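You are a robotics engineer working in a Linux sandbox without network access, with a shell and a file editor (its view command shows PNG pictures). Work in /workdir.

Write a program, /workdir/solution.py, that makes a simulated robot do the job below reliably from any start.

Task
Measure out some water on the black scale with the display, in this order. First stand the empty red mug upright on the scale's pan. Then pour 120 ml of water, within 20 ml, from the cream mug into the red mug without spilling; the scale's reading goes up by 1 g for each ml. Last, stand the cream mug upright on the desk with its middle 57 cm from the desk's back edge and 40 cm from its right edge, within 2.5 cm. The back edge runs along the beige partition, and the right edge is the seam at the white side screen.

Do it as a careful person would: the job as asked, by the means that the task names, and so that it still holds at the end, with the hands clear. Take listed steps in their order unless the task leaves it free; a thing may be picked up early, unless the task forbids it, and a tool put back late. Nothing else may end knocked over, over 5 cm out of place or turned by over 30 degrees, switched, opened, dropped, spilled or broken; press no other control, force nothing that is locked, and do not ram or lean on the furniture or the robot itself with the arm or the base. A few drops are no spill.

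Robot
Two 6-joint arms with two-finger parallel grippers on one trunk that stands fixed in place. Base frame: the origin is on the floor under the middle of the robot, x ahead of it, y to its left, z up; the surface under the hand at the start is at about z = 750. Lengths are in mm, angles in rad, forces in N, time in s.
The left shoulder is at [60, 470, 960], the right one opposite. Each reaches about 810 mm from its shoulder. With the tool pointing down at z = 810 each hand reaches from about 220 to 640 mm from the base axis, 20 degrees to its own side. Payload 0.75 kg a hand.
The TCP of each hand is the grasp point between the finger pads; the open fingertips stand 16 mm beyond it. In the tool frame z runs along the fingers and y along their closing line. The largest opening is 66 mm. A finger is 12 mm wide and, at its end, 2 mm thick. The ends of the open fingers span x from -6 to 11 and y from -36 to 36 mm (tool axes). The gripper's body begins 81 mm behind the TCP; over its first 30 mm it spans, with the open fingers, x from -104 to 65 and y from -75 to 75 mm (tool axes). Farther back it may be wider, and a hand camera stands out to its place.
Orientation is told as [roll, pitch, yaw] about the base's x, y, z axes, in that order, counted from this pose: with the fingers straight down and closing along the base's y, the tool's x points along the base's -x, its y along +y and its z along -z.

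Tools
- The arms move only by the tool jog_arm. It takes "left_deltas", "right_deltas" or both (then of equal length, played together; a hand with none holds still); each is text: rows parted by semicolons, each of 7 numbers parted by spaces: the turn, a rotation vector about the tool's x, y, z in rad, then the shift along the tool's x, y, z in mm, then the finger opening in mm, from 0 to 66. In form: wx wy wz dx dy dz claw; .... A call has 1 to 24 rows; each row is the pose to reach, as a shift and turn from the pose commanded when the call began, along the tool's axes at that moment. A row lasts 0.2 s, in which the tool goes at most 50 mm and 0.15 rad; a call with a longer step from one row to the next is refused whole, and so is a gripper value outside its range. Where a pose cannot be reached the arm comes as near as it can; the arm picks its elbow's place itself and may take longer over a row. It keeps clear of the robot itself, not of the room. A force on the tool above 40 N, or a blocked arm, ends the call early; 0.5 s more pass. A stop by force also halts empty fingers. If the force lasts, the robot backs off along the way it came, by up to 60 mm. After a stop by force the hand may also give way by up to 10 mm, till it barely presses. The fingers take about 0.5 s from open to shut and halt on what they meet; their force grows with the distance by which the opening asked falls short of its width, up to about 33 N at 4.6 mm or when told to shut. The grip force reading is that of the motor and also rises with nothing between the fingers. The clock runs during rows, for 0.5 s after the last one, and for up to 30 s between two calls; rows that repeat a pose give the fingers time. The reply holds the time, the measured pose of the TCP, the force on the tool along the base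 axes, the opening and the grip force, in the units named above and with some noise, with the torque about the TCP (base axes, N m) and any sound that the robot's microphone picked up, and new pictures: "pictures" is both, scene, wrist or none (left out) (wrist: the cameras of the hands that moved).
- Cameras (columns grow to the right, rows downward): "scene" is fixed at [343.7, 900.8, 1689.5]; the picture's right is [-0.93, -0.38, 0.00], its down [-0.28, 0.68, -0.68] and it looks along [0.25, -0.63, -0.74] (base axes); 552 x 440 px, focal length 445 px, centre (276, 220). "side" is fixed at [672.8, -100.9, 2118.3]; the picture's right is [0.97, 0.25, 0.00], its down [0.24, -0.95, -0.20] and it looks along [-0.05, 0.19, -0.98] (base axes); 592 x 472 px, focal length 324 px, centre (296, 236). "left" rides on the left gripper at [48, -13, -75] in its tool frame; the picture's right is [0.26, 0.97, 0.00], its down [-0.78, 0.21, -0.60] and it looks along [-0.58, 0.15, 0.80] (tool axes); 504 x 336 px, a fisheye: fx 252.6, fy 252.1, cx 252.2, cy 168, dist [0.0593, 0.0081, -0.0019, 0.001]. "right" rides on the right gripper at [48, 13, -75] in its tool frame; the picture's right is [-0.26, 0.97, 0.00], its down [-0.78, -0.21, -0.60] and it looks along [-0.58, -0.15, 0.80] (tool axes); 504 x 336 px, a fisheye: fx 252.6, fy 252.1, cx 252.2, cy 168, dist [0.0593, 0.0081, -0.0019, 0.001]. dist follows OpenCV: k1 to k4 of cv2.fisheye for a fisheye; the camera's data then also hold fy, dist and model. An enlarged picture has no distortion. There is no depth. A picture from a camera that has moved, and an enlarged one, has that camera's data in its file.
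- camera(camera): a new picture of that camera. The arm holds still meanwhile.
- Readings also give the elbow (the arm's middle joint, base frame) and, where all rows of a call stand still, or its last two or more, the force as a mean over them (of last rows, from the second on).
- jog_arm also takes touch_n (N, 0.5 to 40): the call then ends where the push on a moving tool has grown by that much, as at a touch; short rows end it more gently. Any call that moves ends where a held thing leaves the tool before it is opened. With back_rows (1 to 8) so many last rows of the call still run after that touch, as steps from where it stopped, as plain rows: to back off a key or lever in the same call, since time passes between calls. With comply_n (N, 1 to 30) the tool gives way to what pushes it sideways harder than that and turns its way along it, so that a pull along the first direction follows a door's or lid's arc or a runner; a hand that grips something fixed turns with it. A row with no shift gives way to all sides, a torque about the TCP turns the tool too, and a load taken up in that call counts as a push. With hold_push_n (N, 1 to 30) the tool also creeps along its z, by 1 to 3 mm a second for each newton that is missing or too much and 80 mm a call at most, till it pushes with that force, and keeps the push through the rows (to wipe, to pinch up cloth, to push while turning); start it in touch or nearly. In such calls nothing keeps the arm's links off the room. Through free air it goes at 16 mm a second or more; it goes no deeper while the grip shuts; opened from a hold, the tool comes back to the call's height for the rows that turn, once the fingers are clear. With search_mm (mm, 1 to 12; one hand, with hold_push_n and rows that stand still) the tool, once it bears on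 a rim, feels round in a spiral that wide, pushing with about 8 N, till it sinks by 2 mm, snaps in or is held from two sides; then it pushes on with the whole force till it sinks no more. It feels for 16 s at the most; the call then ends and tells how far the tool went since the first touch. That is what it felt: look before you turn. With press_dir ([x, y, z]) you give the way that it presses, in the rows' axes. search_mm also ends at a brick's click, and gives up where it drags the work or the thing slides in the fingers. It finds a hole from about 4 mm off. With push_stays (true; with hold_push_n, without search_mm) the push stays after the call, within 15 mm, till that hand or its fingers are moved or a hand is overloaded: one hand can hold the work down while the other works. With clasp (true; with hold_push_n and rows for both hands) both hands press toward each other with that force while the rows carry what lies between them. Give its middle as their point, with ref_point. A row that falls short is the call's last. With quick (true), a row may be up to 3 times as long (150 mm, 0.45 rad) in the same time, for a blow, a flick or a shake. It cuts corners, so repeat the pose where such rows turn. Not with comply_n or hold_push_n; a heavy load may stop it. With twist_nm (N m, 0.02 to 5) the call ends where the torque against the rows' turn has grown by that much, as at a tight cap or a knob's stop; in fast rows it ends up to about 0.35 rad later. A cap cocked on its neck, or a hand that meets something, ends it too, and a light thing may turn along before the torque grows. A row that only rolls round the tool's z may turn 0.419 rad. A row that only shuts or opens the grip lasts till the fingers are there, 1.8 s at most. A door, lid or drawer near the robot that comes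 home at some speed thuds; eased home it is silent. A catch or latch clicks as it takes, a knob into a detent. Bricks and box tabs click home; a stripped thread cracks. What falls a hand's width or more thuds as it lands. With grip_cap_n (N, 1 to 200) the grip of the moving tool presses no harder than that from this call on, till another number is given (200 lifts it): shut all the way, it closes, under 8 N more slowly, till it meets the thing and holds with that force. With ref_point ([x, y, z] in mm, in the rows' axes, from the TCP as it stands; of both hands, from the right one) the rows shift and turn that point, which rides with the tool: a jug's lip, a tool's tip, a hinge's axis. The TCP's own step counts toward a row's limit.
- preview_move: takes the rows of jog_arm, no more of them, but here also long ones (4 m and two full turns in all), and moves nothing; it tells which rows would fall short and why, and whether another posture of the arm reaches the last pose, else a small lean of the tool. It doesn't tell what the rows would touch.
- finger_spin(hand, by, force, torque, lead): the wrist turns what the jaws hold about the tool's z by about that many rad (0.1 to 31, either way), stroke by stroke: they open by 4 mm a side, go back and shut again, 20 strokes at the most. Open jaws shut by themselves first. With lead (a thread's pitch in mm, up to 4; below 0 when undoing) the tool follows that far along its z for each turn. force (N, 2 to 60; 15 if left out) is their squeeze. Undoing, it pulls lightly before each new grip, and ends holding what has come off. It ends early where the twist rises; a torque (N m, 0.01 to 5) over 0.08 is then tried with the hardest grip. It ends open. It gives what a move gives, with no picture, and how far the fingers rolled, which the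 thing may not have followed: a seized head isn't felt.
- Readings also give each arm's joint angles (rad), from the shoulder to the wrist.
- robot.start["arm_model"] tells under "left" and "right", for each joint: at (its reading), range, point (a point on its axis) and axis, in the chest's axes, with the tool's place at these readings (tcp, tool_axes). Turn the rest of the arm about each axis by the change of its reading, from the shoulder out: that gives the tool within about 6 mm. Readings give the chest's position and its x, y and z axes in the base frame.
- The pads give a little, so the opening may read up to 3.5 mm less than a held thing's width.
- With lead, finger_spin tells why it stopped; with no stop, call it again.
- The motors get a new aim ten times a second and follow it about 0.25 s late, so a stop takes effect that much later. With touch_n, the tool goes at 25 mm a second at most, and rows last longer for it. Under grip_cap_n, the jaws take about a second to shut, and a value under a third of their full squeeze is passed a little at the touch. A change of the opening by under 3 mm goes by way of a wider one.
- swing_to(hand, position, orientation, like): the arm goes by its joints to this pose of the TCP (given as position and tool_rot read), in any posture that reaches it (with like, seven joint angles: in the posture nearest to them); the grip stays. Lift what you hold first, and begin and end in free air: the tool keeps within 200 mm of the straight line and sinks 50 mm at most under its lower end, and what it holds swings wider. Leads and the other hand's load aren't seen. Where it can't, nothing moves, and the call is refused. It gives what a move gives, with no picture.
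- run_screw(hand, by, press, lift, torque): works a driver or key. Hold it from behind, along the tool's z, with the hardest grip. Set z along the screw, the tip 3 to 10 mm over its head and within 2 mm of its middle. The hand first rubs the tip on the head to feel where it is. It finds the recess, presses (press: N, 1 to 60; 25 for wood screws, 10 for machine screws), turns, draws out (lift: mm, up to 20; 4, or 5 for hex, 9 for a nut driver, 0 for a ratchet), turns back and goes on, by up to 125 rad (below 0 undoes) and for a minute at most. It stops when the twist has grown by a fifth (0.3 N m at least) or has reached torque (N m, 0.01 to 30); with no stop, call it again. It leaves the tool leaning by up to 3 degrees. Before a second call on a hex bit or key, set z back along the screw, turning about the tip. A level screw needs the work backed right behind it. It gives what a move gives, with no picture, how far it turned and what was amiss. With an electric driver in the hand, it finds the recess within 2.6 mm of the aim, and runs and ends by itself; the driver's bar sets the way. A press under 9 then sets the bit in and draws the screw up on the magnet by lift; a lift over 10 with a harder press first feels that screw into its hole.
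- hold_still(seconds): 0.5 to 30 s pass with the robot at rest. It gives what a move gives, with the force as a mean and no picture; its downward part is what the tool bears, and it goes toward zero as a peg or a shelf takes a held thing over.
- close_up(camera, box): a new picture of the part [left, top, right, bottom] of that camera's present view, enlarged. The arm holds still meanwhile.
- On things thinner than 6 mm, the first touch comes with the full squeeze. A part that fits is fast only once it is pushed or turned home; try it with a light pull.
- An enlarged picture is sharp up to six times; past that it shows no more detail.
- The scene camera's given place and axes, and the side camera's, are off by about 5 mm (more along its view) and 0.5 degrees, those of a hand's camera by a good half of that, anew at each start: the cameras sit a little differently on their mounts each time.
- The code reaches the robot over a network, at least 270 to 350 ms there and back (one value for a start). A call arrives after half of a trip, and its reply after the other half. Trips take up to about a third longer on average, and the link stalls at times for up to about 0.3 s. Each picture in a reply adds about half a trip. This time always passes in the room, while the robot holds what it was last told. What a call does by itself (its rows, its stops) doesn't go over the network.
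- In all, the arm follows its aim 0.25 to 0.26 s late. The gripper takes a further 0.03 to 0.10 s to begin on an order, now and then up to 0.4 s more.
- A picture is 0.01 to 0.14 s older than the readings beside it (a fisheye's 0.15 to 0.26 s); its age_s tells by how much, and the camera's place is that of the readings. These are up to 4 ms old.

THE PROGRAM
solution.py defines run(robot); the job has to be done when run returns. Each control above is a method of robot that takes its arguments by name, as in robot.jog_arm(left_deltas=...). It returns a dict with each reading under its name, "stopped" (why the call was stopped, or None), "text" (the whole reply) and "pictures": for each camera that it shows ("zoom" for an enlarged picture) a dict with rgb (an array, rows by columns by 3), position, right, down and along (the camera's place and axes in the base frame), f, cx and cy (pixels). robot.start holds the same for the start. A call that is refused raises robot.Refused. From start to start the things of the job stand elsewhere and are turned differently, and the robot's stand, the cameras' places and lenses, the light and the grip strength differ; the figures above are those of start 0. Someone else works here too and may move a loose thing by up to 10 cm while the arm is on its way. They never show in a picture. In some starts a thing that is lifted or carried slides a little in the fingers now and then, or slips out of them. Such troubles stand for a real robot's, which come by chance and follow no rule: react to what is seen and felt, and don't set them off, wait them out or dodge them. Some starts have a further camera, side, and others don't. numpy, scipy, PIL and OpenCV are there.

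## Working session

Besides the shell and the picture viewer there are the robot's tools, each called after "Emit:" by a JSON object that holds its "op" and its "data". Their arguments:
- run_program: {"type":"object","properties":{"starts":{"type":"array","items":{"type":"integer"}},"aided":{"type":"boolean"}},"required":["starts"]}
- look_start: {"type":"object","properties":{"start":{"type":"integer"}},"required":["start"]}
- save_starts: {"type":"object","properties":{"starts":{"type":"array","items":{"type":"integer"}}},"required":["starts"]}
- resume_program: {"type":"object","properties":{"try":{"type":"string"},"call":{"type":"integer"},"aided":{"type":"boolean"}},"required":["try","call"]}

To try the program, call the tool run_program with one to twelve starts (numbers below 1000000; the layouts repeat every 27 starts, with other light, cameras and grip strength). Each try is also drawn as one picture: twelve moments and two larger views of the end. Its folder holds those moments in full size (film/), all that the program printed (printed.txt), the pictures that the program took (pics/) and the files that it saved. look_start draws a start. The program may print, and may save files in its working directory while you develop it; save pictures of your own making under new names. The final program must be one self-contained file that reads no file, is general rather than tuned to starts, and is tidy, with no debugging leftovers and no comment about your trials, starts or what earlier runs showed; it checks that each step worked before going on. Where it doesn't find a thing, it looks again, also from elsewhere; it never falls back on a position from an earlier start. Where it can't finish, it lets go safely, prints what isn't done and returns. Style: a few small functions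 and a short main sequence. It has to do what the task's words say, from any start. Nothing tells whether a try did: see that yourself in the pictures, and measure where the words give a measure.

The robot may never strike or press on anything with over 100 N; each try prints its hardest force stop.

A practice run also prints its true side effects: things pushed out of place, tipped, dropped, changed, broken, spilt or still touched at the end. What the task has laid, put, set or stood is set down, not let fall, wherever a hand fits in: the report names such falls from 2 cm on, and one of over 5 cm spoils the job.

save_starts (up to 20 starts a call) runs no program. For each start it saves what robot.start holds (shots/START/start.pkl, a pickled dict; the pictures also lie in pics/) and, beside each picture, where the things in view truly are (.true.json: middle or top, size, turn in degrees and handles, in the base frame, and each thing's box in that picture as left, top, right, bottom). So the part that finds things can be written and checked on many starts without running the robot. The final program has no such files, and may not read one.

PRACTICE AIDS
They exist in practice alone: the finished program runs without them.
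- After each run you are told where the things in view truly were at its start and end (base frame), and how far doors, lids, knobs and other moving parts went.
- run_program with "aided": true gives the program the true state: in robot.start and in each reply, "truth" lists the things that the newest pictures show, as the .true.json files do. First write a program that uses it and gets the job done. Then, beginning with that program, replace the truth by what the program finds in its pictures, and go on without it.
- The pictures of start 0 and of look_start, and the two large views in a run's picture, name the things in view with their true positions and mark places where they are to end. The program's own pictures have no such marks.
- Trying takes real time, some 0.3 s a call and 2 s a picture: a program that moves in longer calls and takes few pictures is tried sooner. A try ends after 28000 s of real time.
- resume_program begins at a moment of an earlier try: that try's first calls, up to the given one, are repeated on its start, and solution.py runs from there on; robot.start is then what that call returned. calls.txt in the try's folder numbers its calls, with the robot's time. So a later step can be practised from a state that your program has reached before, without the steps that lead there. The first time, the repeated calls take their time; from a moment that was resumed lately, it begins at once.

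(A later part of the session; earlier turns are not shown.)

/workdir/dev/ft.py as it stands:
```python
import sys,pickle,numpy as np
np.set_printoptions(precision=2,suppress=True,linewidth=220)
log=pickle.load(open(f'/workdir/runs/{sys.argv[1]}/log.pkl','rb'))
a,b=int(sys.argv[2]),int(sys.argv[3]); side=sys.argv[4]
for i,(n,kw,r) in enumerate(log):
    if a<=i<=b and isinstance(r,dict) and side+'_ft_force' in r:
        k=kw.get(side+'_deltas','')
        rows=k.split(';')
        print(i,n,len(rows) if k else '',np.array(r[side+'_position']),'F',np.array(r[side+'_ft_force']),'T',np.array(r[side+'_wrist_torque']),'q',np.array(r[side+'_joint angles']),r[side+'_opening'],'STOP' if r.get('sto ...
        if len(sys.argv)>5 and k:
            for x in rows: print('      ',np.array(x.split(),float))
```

Emit:
{"op": "run_program", "data": {"starts": [81,97,90,102,100,109,110,119], "aided": true}}

```text
start 81: the program ran to its end; ended at 425 s after 225 calls; force stops 0; side effects: none; picture: runs/033_start81/film.png
truly, at the start (base frame, mm): mug middle [470.0, 107.0, 797.0], turned -16.0 degrees; post scale pan top [672.0, 134.0, 768.0], turned -135.0 degrees; mug middle [545.0, -117.0, 797.0], turned -135.0 degrees; spare desk top [827.0, 35.0, 750.0], turned -135.0 degrees; usb stick middle [368.0, -42.0, 754.0], turned -95.0 degrees; post scale tare button middle [559.0, 169.0, 769.0], slid to -0.0 (shut 0.0, open 2.0); eraser middle [426.0, -129.0, 756.0], turned -135.0 degrees
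truly, at the end (base frame, mm): mug middle [677.0, 152.0, 815.0], turned 39.0 degrees; post scale pan top [672.0, 134.0, 768.0], turned -135.0 degrees; mug middle [567.0, 6.0, 797.0], turned -45.0 degrees; spare desk top [827.0, 35.0, 750.0], turned -135.0 degrees; front right aerial middle [229.0, -719.0, 820.0], turned to -16.2 degrees (shut 0.0, open -75.0); router power plug middle [368.0, -618.0, 777.0], turned -144.0 degrees; sticky note middle [358.0, -689.0, 814.0], turned -133.0 degrees; network plug middle [286.0, -669.0, 779.0], turned -144.0 degrees; front left aerial middle [450.0, -585.0, 799.0], turned to 63.7 degrees (shut 0.0, open 75.0); pairing button middle [286.0, -742.0, 814.0], slid to -0.0 (shut 0.0, open 2.0); left aerial middle [452.0, -684.0, 835.0], turned to -11.8 degrees (shut 0.0, open -75.0); rear left aerial middle [485.0, -706.0, 824.0], turned to -0.4 degrees (shut 0.0, open 75.0); wireless router middle [374.0, -747.0, 782.0], turned -144.0 degrees; right aerial middle [262.0, -811.0, 824.0], turned to -5.1 degrees (shut 0.0, open -75.0)
truly, parts that move: post scale tare button slides from 0 (shut) to 2 (open) mm: -0 at the start, -0 to -0 on the way, -0 at the end; front right aerial turns from 0 (shut) to -75 (open) degrees: -16.2 at the start, -16.2 to -16.2 on the way, -16.2 at the end; front left aerial turns from 0 (shut) to 75 (open) degrees: 63.7 at the start, 63.7 to 63.7 on the way, 63.7 at the end; left aerial turns from 0 (shut) to -75 (open) degrees: -11.8 at the start, -11.8 to -11.8 on the way, -11.8 at the end; rear left aerial turns from 0 (shut) to 75 (open) degrees: -0.4 at the start, -0.4 to -0.4 on the way, -0.4 at the end; right aerial turns from 0 (shut) to -75 (open) degrees: -5.1 at the start, -5.1 to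 -5.1 on the way, -5.1 at the end; pairing button slides from 0 (shut) to 2 (open) mm: -0 at the start, -0 to -0 on the way, -0 at the end
Done: standing the red mug on the scale.
Done: pouring 120 ml (114 ml weighed).
Done: standing the cream mug on its mark.

start 97: the program ran to its end; ended at 579 s after 293 calls; force stops 0; side effects: none; picture: runs/033_start97/film.png
truly, at the start (base frame, mm): mug middle [401.0, 30.0, 797.0], turned -62.0 degrees; post scale pan top [611.0, 54.0, 768.0], turned -135.0 degrees; mug middle [489.0, -209.0, 797.0], turned -135.0 degrees; spare desk top [757.0, -35.0, 750.0], turned -135.0 degrees; usb stick middle [297.0, -113.0, 754.0], turned -95.0 degrees; eraser middle [365.0, -209.0, 756.0], turned -135.0 degrees; post scale tare button middle [499.0, 88.0, 769.0], slid to -0.0 (shut 0.0, open 2.0)
truly, at the end (base frame, mm): mug middle [612.0, 64.0, 815.0], turned -2.0 degrees; post scale pan top [611.0, 54.0, 768.0], turned -135.0 degrees; mug middle [496.0, -58.0, 797.0], turned -26.0 degrees; spare desk top [757.0, -35.0, 750.0], turned -135.0 degrees; front left aerial middle [379.0, -656.0, 799.0], turned to 63.7 degrees (shut 0.0, open 75.0); router power plug middle [298.0, -689.0, 777.0], turned -144.0 degrees; sticky note middle [287.0, -760.0, 814.0], turned -133.0 degrees; left aerial middle [382.0, -755.0, 835.0], turned to -11.8 degrees (shut 0.0, open -75.0); network plug middle [216.0, -740.0, 779.0], turned -144.0 degrees; front right aerial middle [158.0, -789.0, 820.0], turned to -16.2 degrees (shut 0.0, open -75.0); wi-fi button middle [238.0, -796.0, 814.0], slid to -0.0 (shut 0.0, open 2.0); pairing button middle [216.0, -813.0, 814.0], slid to -0.0 (shut 0.0, open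 2.0); rear left aerial middle [414.0, -777.0, 824.0], turned to -0.4 degrees (shut 0.0, open 75.0)
truly, parts that move: post scale tare button slides from 0 (shut) to 2 (open) mm: -0 at the start, -0 to -0 on the way, -0 at the end; front left aerial turns from 0 (shut) to 75 (open) degrees: 63.7 at the start, 63.7 to 63.7 on the way, 63.7 at the end; router power button slides from 0 (shut) to 2 (open) mm: -0 at the start, -0 to -0 on the way, -0 at the end; left aerial turns from 0 (shut) to -75 (open) degrees: -11.8 at the start, -11.8 to -11.8 on the way, -11.8 at the end; front right aerial turns from 0 (shut) to -75 (open) degrees: -16.2 at the start, -16.2 to -16.2 on the way, -16.2 at the end; rear left aerial turns from 0 (shut) to 75 (open) degrees: -0.4 at the start, -0.4 to -0.4 on the way, -0.4 at the end; wi-fi button slides from 0 (shut) to 2 (open) mm: -0 at the start, -0 to -0 on the way, -0 at the end; pairing button slides from 0 (shut) to 2 (open) mm: -0 at the start, -0 to -0 on the way, -0 at the end
Trying again, since the left hand cannot set the red mug down at [596.  70. 768.].
Trying again, since the left hand cannot set the cream mug down at [492. -53. 750.].
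Done: standing the red mug on the scale.
Done: pouring 120 ml (120 ml weighed).
Done: standing the cream mug on its mark.

start 90: the program ran to its end; ended at 504 s after 249 calls; force stops 0; side effects: mug tipped; picture: runs/033_start90/film.png
truly, at the start (base frame, mm): mug middle [377.0, -2.0, 797.0], turned 163.0 degrees; post scale pan top [600.0, 64.0, 768.0], turned -135.0 degrees; mug middle [431.0, -127.0, 797.0], turned -135.0 degrees; spare desk top [757.0, -35.0, 750.0], turned -135.0 degrees; eraser middle [354.0, -199.0, 756.0], turned -135.0 degrees; usb stick middle [297.0, -113.0, 754.0], turned -95.0 degrees; post scale tare button middle [488.0, 99.0, 769.0], slid to -0.0 (shut 0.0, open 2.0); memo sheet middle [594.0, -410.0, 750.0], its own corners [[559.0, -287.0, 750.0], [466.0, -402.0, 750.0], [629.0, -534.0, 751.0], [722.0, -419.0, 751.0]], 100% lying open
truly, at the end (base frame, mm): mug middle [449.0, -10.0, 781.0], turned 147.0 degrees; post scale pan top [600.0, 64.0, 768.0], turned -135.0 degrees; mug middle [431.0, -128.0, 797.0], turned -135.0 degrees; spare desk top [757.0, -35.0, 750.0], turned -135.0 degrees; front left aerial middle [379.0, -656.0, 799.0], turned to 63.7 degrees (shut 0.0, open 75.0); router power plug middle [298.0, -689.0, 777.0], turned -144.0 degrees; sticky note middle [287.0, -760.0, 814.0], turned -133.0 degrees; left aerial middle [382.0, -755.0, 835.0], turned to -11.8 degrees (shut 0.0, open -75.0); network plug middle [216.0, -740.0, 779.0], turned -144.0 degrees; wi-fi button middle [238.0, -796.0, 814.0], slid to -0.0 (shut 0.0, open 2.0); front right aerial middle [158.0, -789.0, 820.0], turned to -16.2 degrees (shut 0.0, open -75.0); rear left aerial middle [414.0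, -777.0, 824.0], turned to -0.4 degrees (shut 0.0, open 75.0); pairing button middle [216.0, -813.0, 814.0], slid to -0.0 (shut 0.0, open 2.0); eraser middle [354.0, -199.0, 756.0], turned -135.0 degrees
truly, parts that move: post scale tare button slides from 0 (shut) to 2 (open) mm: -0 at the start, -0 to -0 on the way, -0 at the end; front left aerial turns from 0 (shut) to 75 (open) degrees: 63.7 at the start, 63.7 to 63.7 on the way, 63.7 at the end; router power button slides from 0 (shut) to 2 (open) mm: -0 at the start, -0 to -0 on the way, -0 at the end; left aerial turns from 0 (shut) to -75 (open) degrees: -11.8 at the start, -11.8 to -11.8 on the way, -11.8 at the end; wi-fi button slides from 0 (shut) to 2 (open) mm: -0 at the start, -0 to -0 on the way, -0 at the end; front right aerial turns from 0 (shut) to -75 (open) degrees: -16.2 at the start, -16.2 to -16.2 on the way, -16.2 at the end; rear left aerial turns from 0 (shut) to 75 (open) degrees: -0.4 at the start, -0.4 to -0.4 on the way, -0.4 at the end; pairing button slides from 0 (shut) to 2 (open) mm: -0 at the start, -0 to -0 on the way, -0 at the end
   STOP/SOUND 52 stopped in row 13 (left hand): the held thing left the tool; the commanded pose is now the measured one None
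Trying again, since the left arm did not get there (stopped in row 13 (left hand): the held thing left the tool; the commanded pose is now the measured one).
Trying again, since the red mug is not to be seen.
Trying again, since the red mug is not to be seen.
Trying again, since the red mug is not to be seen.
Trying again, since the red mug is not to be seen.
Trying again, since the red mug is not to be seen.
Trying again, since the red mug is not to be seen.
Giving up, since the red mug is not to be seen.
Done: standing the red mug on the scale.
Not done: pouring 120 ml (0 ml weighed).
Not done: standing the cream mug on its mark.

start 102: the program ran to its end; ended at 345 s after 183 calls; force stops 0; side effects: none; picture: runs/033_start102/film.png
truly, at the start (base frame, mm): mug middle [297.0, 143.0, 797.0], turned 115.0 degrees; post scale pan top [389.0, 320.0, 768.0], turned -90.0 degrees; mug middle [503.0, 4.0, 797.0], turned -90.0 degrees; spare desk top [560.0, 360.0, 750.0], turned -90.0 degrees; usb stick middle [290.0, -20.0, 754.0], turned -50.0 degrees; eraser middle [401.0, -40.0, 756.0], turned -90.0 degrees; post scale tare button middle [285.0, 265.0, 769.0], slid to -0.0 (shut 0.0, open 2.0); post scale middle [371.0, 320.0, 759.0], turned -90.0 degrees
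truly, at the end (base frame, mm): mug middle [376.0, 329.0, 815.0], turned 149.0 degrees; post scale pan top [389.0, 320.0, 768.0], turned -90.0 degrees; mug middle [389.0, 144.0, 797.0], turned -38.0 degrees; spare desk top [560.0, 360.0, 750.0], turned -90.0 degrees; post scale tare button middle [285.0, 265.0, 769.0], slid to -0.0 (shut 0.0, open 2.0); post scale middle [371.0, 320.0, 759.0], turned -90.0 degrees; microfibre cloth middle [351.0, 679.0, 753.0], its own corners [[174.0, 833.0, 743.0], [198.0, 511.0, 754.0], [520.0, 531.0, 753.0], [494.0, 853.0, 755.0]], 100% lying open; lid middle [550.0, 760.0, 960.0], turned -90.0 degrees
truly, parts that move: post scale tare button slides from 0 (shut) to 2 (open) mm: -0 at the start, -0 to -0 on the way, -0 at the end; front left aerial turns from 0 (shut) to 75 (open) degrees: 63.7 at the start, 63.7 to 63.7 on the way, 63.7 at the end
Trying again, since the cream mug is sliding out of the fingers.
Done: standing the red mug on the scale.
Done: pouring 120 ml (112 ml weighed).
Done: standing the cream mug on its mark.

start 100: the program ran to its end; ended at 297 s after 162 calls; force stops 0; side effects: none; picture: runs/033_start100/film.png
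truly, at the start (base frame, mm): mug middle [269.0, 107.0, 797.0], turned -139.0 degrees; post scale pan top [385.0, 320.0, 768.0], turned -90.0 degrees; mug middle [523.0, -13.0, 797.0], turned -90.0 degrees; spare desk top [560.0, 360.0, 750.0], turned -90.0 degrees; usb stick middle [290.0, -20.0, 754.0], turned -50.0 degrees; eraser middle [397.0, -40.0, 756.0], turned -90.0 degrees; post scale middle [367.0, 320.0, 759.0], turned -90.0 degrees; post scale tare button middle [281.0, 265.0, 769.0], slid to -0.0 (shut 0.0, open 2.0)
truly, at the end (base frame, mm): mug middle [371.0, 321.0, 815.0], turned 164.0 degrees; post scale pan top [385.0, 320.0, 768.0], turned -90.0 degrees; mug middle [376.0, 143.0, 797.0], turned -127.0 degrees; spare desk top [560.0, 360.0, 750.0], turned -90.0 degrees; post scale middle [367.0, 320.0, 759.0], turned -90.0 degrees; post scale tare button middle [281.0, 265.0, 769.0], slid to -0.0 (shut 0.0, open 2.0); microfibre cloth middle [351.0, 679.0, 753.0], its own corners [[174.0, 833.0, 743.0], [198.0, 511.0, 754.0], [520.0, 531.0, 753.0], [494.0, 853.0, 755.0]], 100% lying open; lid middle [550.0, 760.0, 960.0], turned -90.0 degrees
truly, parts that move: post scale tare button slides from 0 (shut) to 2 (open) mm: -0 at the start, -0 to -0 on the way, -0 at the end; front left aerial turns from 0 (shut) to 75 (open) degrees: 63.7 at the start, 63.7 to 63.7 on the way, 63.7 at the end
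Done: standing the red mug on the scale.
Done: pouring 120 ml (125 ml weighed).
Done: standing the cream mug on its mark.

start 109: the program ran to its end; ended at 435 s after 223 calls; force stops 0; side effects: none; picture: runs/033_start109/film.png
truly, at the start (base frame, mm): mug middle [425.0, 11.0, 797.0], turned 39.0 degrees; post scale pan top [592.0, 73.0, 768.0], turned -135.0 degrees; mug middle [528.0, -158.0, 797.0], turned -135.0 degrees; spare desk top [757.0, -35.0, 750.0], turned -135.0 degrees; eraser middle [346.0, -190.0, 756.0], turned -135.0 degrees; usb stick middle [297.0, -113.0, 754.0], turned -95.0 degrees; post scale tare button middle [479.0, 108.0, 769.0], slid to -0.0 (shut 0.0, open 2.0); post scale middle [579.0, 86.0, 759.0], turned -135.0 degrees
truly, at the end (base frame, mm): mug middle [580.0, 99.0, 815.0], turned 68.0 degrees; post scale pan top [592.0, 73.0, 768.0], turned -135.0 degrees; mug middle [492.0, -63.0, 797.0], turned -48.0 degrees; spare desk top [757.0, -35.0, 750.0], turned -135.0 degrees; front left aerial middle [379.0, -656.0, 799.0], turned to 63.7 degrees (shut 0.0, open 75.0); router power plug middle [298.0, -689.0, 777.0], turned -144.0 degrees; sticky note middle [287.0, -760.0, 814.0], turned -133.0 degrees; left aerial middle [382.0, -755.0, 835.0], turned to -11.8 degrees (shut 0.0, open -75.0); network plug middle [216.0, -740.0, 779.0], turned -144.0 degrees; front right aerial middle [158.0, -789.0, 820.0], turned to -16.2 degrees (shut 0.0, open -75.0); wi-fi button middle [238.0, -796.0, 814.0], slid to -0.0 (shut 0.0, open 2.0); rear left aerial middle [414.0, -777.0, 824.0], turned to -0.4 degrees (shut 0.0, open 75.0); pairing button middle [216.0, -813.0, 814.0], slid to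 -0.0 (shut 0.0, open 2.0)
truly, parts that move: post scale tare button slides from 0 (shut) to 2 (open) mm: -0 at the start, -0 to -0 on the way, -0 at the end; router power button slides from 0 (shut) to 2 (open) mm: -0 at the start, -0 to -0 on the way, -0 at the end; left aerial turns from 0 (shut) to -75 (open) degrees: -11.8 at the start, -11.8 to -11.8 on the way, -11.8 at the end; wi-fi button slides from 0 (shut) to 2 (open) mm: -0 at the start, -0 to -0 on the way, -0 at the end; front right aerial turns from 0 (shut) to -75 (open) degrees: -16.2 at the start, -16.2 to -16.2 on the way, -16.2 at the end; rear left aerial turns from 0 (shut) to 75 (open) degrees: -0.4 at the start, -0.4 to -0.4 on the way, -0.4 at the end; pairing button slides from 0 (shut) to 2 (open) mm: -0 at the start, -0 to -0 on the way, -0 at the end; front left aerial turns from 0 (shut) to 75 (open) degrees: 63.7 at the start, 63.7 to 63.7 on the way, 63.7 at the end
Done: standing the red mug on the scale.
Done: pouring 120 ml (134 ml weighed).
Done: standing the cream mug on its mark.

start 110: the program ran to its end; ended at 621 s after 315 calls; force stops 0; side effects: usb tipped; usb was pushed out of place; usb is still touched; picture: runs/033_start110/film.png
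truly, at the start (base frame, mm): mug middle [382.0, 31.0, 797.0], turned 73.0 degrees; post scale pan top [612.0, 53.0, 768.0], turned -135.0 degrees; mug middle [513.0, -187.0, 797.0], turned -135.0 degrees; spare desk top [757.0, -35.0, 750.0], turned -135.0 degrees; post scale tare button middle [499.0, 88.0, 769.0], slid to -0.0 (shut 0.0, open 2.0); usb stick middle [297.0, -113.0, 754.0], turned -95.0 degrees; eraser middle [366.0, -210.0, 756.0], turned -135.0 degrees; post scale middle [599.0, 66.0, 759.0], turned -135.0 degrees
truly, at the end (base frame, mm): mug middle [616.0, 73.0, 815.0], turned 32.0 degrees; post scale pan top [612.0, 53.0, 768.0], turned -135.0 degrees; mug middle [494.0, -66.0, 797.0], turned -40.0 degrees; spare desk top [757.0, -35.0, 750.0], turned -135.0 degrees; front left aerial middle [379.0, -656.0, 799.0], turned to 63.7 degrees (shut 0.0, open 75.0); router power plug middle [298.0, -689.0, 777.0], turned -144.0 degrees; sticky note middle [287.0, -760.0, 814.0], turned -133.0 degrees; left aerial middle [382.0, -755.0, 835.0], turned to -11.8 degrees (shut 0.0, open -75.0); network plug middle [216.0, -740.0, 779.0], turned -144.0 degrees; wi-fi button middle [238.0, -796.0, 814.0], slid to -0.0 (shut 0.0, open 2.0); front right aerial middle [158.0, -789.0, 820.0], turned to -16.2 degrees (shut 0.0, open -75.0); eraser middle [366.0, -210.0, 756.0], turned -135.0 degrees
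truly, parts that move: post scale tare button slides from 0 (shut) to 2 (open) mm: -0 at the start, -0 to -0 on the way, -0 at the end; front left aerial turns from 0 (shut) to 75 (open) degrees: 63.7 at the start, 63.7 to 63.7 on the way, 63.7 at the end; left aerial turns from 0 (shut) to -75 (open) degrees: -11.8 at the start, -11.8 to -11.8 on the way, -11.8 at the end; front right aerial turns from 0 (shut) to -75 (open) degrees: -16.2 at the start, -16.2 to -16.2 on the way, -16.2 at the end; rear left aerial turns from 0 (shut) to 75 (open) degrees: -0.4 at the start, -0.4 to -0.4 on the way, -0.4 at the end; wi-fi button slides from 0 (shut) to 2 (open) mm: -0 at the start, -0 to -0 on the way, -0 at the end
Trying again, since the cream mug is sliding out of the fingers.
Trying again, since the cream mug is not in the hand as it should be.
   STOP/SOUND 147 stopped in row 1 (right hand): the held thing left the tool; the commanded pose is now the measured one None
Trying again, since the right arm did not get there (stopped in row 1 (right hand): the held thing left the tool; the commanded pose is now the measured one).
Trying again, since the cream mug is sliding out of the fingers.
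Done: standing the red mug on the scale.
Done: pouring 120 ml (125 ml weighed).
Done: standing the cream mug on its mark.

start 119: the program ran to its end; ended at 267 s after 137 calls; force stops 0; side effects: none; picture: runs/033_start119/film.png
truly, at the start (base frame, mm): mug middle [215.0, 95.0, 797.0], turned 126.0 degrees; post scale pan top [453.0, 320.0, 768.0], turned -90.0 degrees; mug middle [374.0, 57.0, 797.0], turned -90.0 degrees; spare desk top [510.0, 360.0, 750.0], turned -90.0 degrees; post scale tare button middle [349.0, 265.0, 769.0], slid to -0.0 (shut 0.0, open 2.0); post scale middle [435.0, 320.0, 759.0], turned -90.0 degrees; front right aerial middle [620.0, -597.0, 820.0], turned to -16.2 degrees (shut 0.0, open -75.0); network plug middle [626.0, -521.0, 779.0], turned -99.0 degrees; sticky note middle [690.0, -484.0, 814.0], turned -88.0 degrees; router power plug middle [648.0, -427.0, 777.0], turned -99.0 degrees; front left aerial middle [682.0, -346.0, 799.0], turned to 63.7 degrees (shut 0.0, open 75.0)
truly, at the end (base frame, mm): mug middle [438.0, 324.0, 815.0], turned 159.0 degrees; post scale pan top [453.0, 320.0, 768.0], turned -90.0 degrees; mug middle [345.0, 146.0, 797.0], turned -51.0 degrees; spare desk top [510.0, 360.0, 750.0], turned -90.0 degrees; post scale tare button middle [349.0, 265.0, 769.0], slid to -0.0 (shut 0.0, open 2.0); microfibre cloth middle [301.0, 679.0, 753.0], its own corners [[123.0, 833.0, 743.0], [148.0, 511.0, 754.0], [470.0, 531.0, 753.0], [444.0, 853.0, 755.0]], 100% lying open; lid middle [500.0, 760.0, 960.0], turned -90.0 degrees; post scale middle [435.0, 320.0, 759.0], turned -90.0 degrees
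truly, parts that move: post scale tare button slides from 0 (shut) to 2 (open) mm: -0 at the start, -0 to -0 on the way, -0 at the end; front right aerial turns from 0 (shut) to -75 (open) degrees: -16.2 at the start, -16.2 to -16.2 on the way, -16.2 at the end; front left aerial turns from 0 (shut) to 75 (open) degrees: 63.7 at the start, 63.7 to 63.7 on the way, 63.7 at the end
Done: standing the red mug on the scale.
Done: pouring 120 ml (110 ml weighed).
Done: standing the cream mug on its mark.
```

```bash
cd /workdir; grep -v "display\|find_" runs/033_start90/trace.txt | sed -n '/TAKE red/,$p' | head -8 | cut -c1-220; echo; grep -v "display\|find_" runs/033_start110/trace.txt | sed -n '/TAKE cream/,/WEIGH/p' | grep -v "^.\{14\}settle" | sed -E 's/\| scale [^|]*\| red mug [^|]*//; s/\| play.*//' | cut -c1-170; cd dev; python ft.py 033_start90 43 56 left | cut -c1-200
```

```text
[ 43 t=   92] TAKE red left [424.8  20.7 823. ] lean 45 facing -20 grip-handle -105
[ 44 t=   96] settle left [424.8  20.7 865. ] [-0.3 -0.9  0.3] [-0.  -0.1  0. ] elbow 1.59 M 0.89
[ 47 t=  103] lifted [ 0.1  0.9 34.4] M 1.07
[ 50 t=  105] look sc le | scale lesc [10 -4  0]| red mug scle [8 0 1] h-13 tilt 3.8/4 hold r32 bite15 lean-40 roll9 gap 9.4 raw 13| cream mug sc [ 7 -5  1] h-0 | play l [-0.2  0.2 -0.  -0.1 -0.2  0.2]
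[ 50 t=  105] route [[414, -9, 805], [591, 75, 805], [591, 75, 805]]
[ 53 t=  113] !!! Mishap the left arm did not get there (stopped in row 13 (left hand): the held thing left the tool; the commanded pose is now the measured one)
[ 60 t=  128] look sc | scale sc [10 -4  0]| red mug  [111  84  34] h13 tilt 0.0/89 hold r32 bite15 lean-40 roll9 gap | cream mug sc [ 7 -4  1] h-0
[ 64 t=  136] look sc le | scale scle [10 -4  0]| red mug  [111  84  34] h13 tilt 0.0/89 hold r32 bite15 lean-40 roll9 gap | cream mug lesc [ 7 -4  1] h-0 | play l [ 0.  -0.   0.  -0.1  0.1 -0.1]

[ 81 t=  169] TAKE cream right [ 505.6 -153.4  822.8] lean 15 facing 55 grip-handle -89
[ 85 t=  180] lifted [ 0.   0.1 35. ] M 1.22
[ 88 t=  182] look sc ri | cream mug scri [ 4 -4 -5] h-8 tilt 2.1/1 hold r39 bite19 lean-12 roll1 gap 3.9 raw 15 
[ 88 t=  182] route [[539, -175, 787], [282, -184, 787], [282, -184, 787]]
[ 92 t=  190] look sc ri | cream mug scri [ 2 -3 -1] h-10 tilt 3.8/4 hold r40 bite18 lean-8 roll-0 gap 3.7 raw 16 
[ 92 t=  190] SET cream mug [ 282.2 -183.7  749.9] handle -100
[101 t=  207] look sc ri | cream mug risc [ 6 -3  0] h-0 
[101 t=  207] relay True inf
[102 t=  207] look sc | cream mug sc [ 6 -3  0] h-0
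[108 t=  223] look sc ri | cream mug risc [ 6 -3  0] h0 
[112 t=  229] look sc ri | cream mug risc [ 6 -2  0] h0 
[112 t=  229] TAKE cream right [ 252.5 -159.2  823. ] lean 0 facing 60 grip-handle -126
[116 t=  239] lifted [ 0.   1.1 39.2] M 0.82
[119 t=  241] look sc ri | cream mug scri [ 4 -5  0] h-6 tilt 2.3/4 hold r40 bite0 lean1 roll-2 gap 5.3 raw 1 
[119 t=  241] !!! Mishap the cream mug is sliding out of the fingers
[120 t=  244] SET cream mug [ 285.8 -177.5  750. ] handle -89
[129 t=  265] look sc | cream mug sc [ 6 -5 -1] h-1 tilt 0.0/4 hold r40 bite0 lean1 roll-2 gap 
[130 t=  265] look sc | cream mug sc [ 6 -5 -1] h-1 tilt 0.0/4 hold r40 bite0 lean1 roll-2 gap 
[135 t=  280] look sc ri | cream mug risc [ 6 -5  0] h-1 tilt 0.0/4 hold r40 bite0 lean1 roll-2 gap  
[139 t=  285] look sc ri | cream mug risc [ 6 -5  0] h-1 tilt 0.0/4 hold r40 bite0 lean1 roll-2 gap  
[139 t=  285] TAKE cream right [ 255.3 -159.1  823.1] lean 0 facing 66 grip-handle -126
[143 t=  296] lifted [ 1.3  2.7 42. ] M 0.83
[146 t=  298] look sc ri | cream mug scri [ 6 -4  0] h-4 tilt 1.7/0 hold r37 bite-22 lean-2 roll1 gap 0.0 raw -22 
[146 t=  298] !!! Mishap the cream mug is not in the hand as it should be
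[148 t=  301] !!! Mishap the right arm did not get there (stopped in row 1 (right hand): the held thing left the tool; the commanded pose is now the measured one)
[155 t=  317] look sc | cream mug sc [ 7 -2  1] h1
[156 t=  317] look sc | cream mug sc [ 7 -3  1] h1
[161 t=  331] look sc ri | cream mug risc [ 7 -3  1] h1 
[165 t=  337] look sc ri | cream mug risc [ 6 -3  1] h-4 
[165 t=  337] TAKE cream right [ 252.6 -167.2  823.1] lean 15 facing -269 grip-handle -104
[169 t=  347] lifted [ 1.4  1.  40.9] M 0.74
[172 t=  349] look sc ri | cream mug scri [ 0 -7 -1] h-23 tilt 5.5/8 hold r40 bite-6 lean-11 roll-3 gap 4.4 raw -8 
[172 t=  349] !!! Mishap the cream mug is sliding out of the fingers
[173 t=  352] SET cream mug [ 287.1 -160.   750. ] handle -84
[183 t=  375] look sc | cream mug sc [ 7 -2  1] h3
[184 t=  375] look sc | cream mug sc [ 7 -2  1] h3
[189 t=  390] look sc ri | cream mug risc [ 6 -3  1] h-2 
[193 t=  395] look sc ri | cream mug scri [ 6 -3  1] h-2 
[193 t=  395] TAKE cream right [ 251.2 -153.5  823.1] lean 15 facing -269 grip-handle -124
[197 t=  406] lifted [-0.3 -0.  36.9] M 0.77
[200 t=  408] look sc ri | cream mug scri [ 4 -5  0] h-11 tilt 3.2/3 hold r40 bite20 lean-12 roll-1 gap 5.5 raw 21 
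[200 t=  408] route [[289, -150, 787], [389, -36, 787], [389, -36, 787]]
[204 t=  415] look sc ri | cream mug scri [ 3 -5 -2] h-12 tilt 3.8/4 hold r41 bite-3 lean-13 roll-4 gap 5.3 raw -4 
[204 t=  415] SET cream mug [388.8 -35.7 749.9] handle -80
[213 t=  431] look sc ri | cream mug scri [ 7 -3  1] h-2 
[213 t=  431] relay True 9.725361081229492
[221 t=  453] look sc le | cream mug scle [ 8 -2  1] h3 
[225 t=  459] look sc le | cream mug  [ 8 -2  1] h3 
[225 t=  459] TAKE cream left [350.8 -37.6 823.1] lean 45 facing -100 grip-handle -110
[229 t=  469] lifted [ 0.3  1.7 33.8] M 1.24
[232 t=  471] look sc le | cream mug scle [10 -1  1] h13 tilt 6.6/6 hold r36 bite12 lean38 roll2 gap 8.7 raw 11 
[232 t=  471] route [[384, -46, 787], [460, 20, 787], [460, 20, 787]]
[240 t=  488] look sc le ri | cream mug scleri [10  3  1] h13 tilt 1.4/2 hold r37 bite12 lean38 roll1 gap 8.7 raw 12 
[249 t=  500] WEIGH 300
44 jog_arm 6 [420.   16.2 868.2] F [-1.6  2.3 -0.1] T [-0.09  0.12  0.02] q [ 1.07  0.59  0.    1.59 -1.09  0.58  1.5 ] 35.9 
45 jog_arm 9 [420.4  14.4 834. ] F [-3.1  8.4  3.2] T [-0.44  0.48 -0.42] q [ 1.07  0.66  0.    1.6  -1.23  0.53  1.67] 35.9 
46 jog_arm 4 [420.4  13.8 835.3] F [ 0.2 -0.3  4.3] T [ 0.01  0.38 -0.04] q [ 1.07  0.66  0.    1.6  -1.24  0.53  1.66] 10.5 
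47 jog_arm 8 [420.8  17.9 860.6] F [ 5.8 -8.4 -4.8] T [0.11 0.04 0.09] q [ 1.06  0.6   0.    1.59 -1.11  0.57  1.52] 9.4 
49 hold_still  [420.4  17.7 860.6] F [ 5.4 -7.  -5.1] T [0.03 0.04 0.06] q [ 1.07  0.6   0.    1.6  -1.11  0.57  1.52] 9.4 
51 jog_arm 7 [420.1  18.8 886.5] F [ 3.5 -6.4 -4.4] T [ 0.09 -0.04  0.04] q [ 1.07  0.55  0.    1.58 -1.02  0.61  1.42] 9.4 
52 jog_arm 16 [587.   90.4 887.4] F [ 12.8 -11.1   0.3] T [0.24 0.26 0.25] q [ 0.71  0.73  0.    1.21 -0.55  0.57  0.66] 0.0 STOP
53 swing_to  [586.5  90.3 886.8] F [ 6.  -6.3 -2.7] T [0.17 0.2  0.17] q [ 0.71  0.73  0.    1.22 -0.54  0.57  0.66] 0.0 
54 jog_arm 4 [586.6  90.3 887.2] F [ 6.3 -6.4 -3. ] T [0.14 0.2  0.17] q [ 0.71  0.73  0.    1.22 -0.54  0.57  0.66] 0.0 
55 jog_arm 4 [586.5  90.5 888. ] F [-2.1  1.4 -4.7] T [-0.26 -0.22 -0.17] q [ 0.71  0.73  0.    1.21 -0.54  0.57  0.66] 35.9 
56 jog_arm 9 [586.4  92.1 950. ] F [ 9.5 -9.1  1. ] T [0.22 0.36 0.19] q [ 0.71  0.65  0.    1.14 -0.45  0.71  0.55] 35.9 
```

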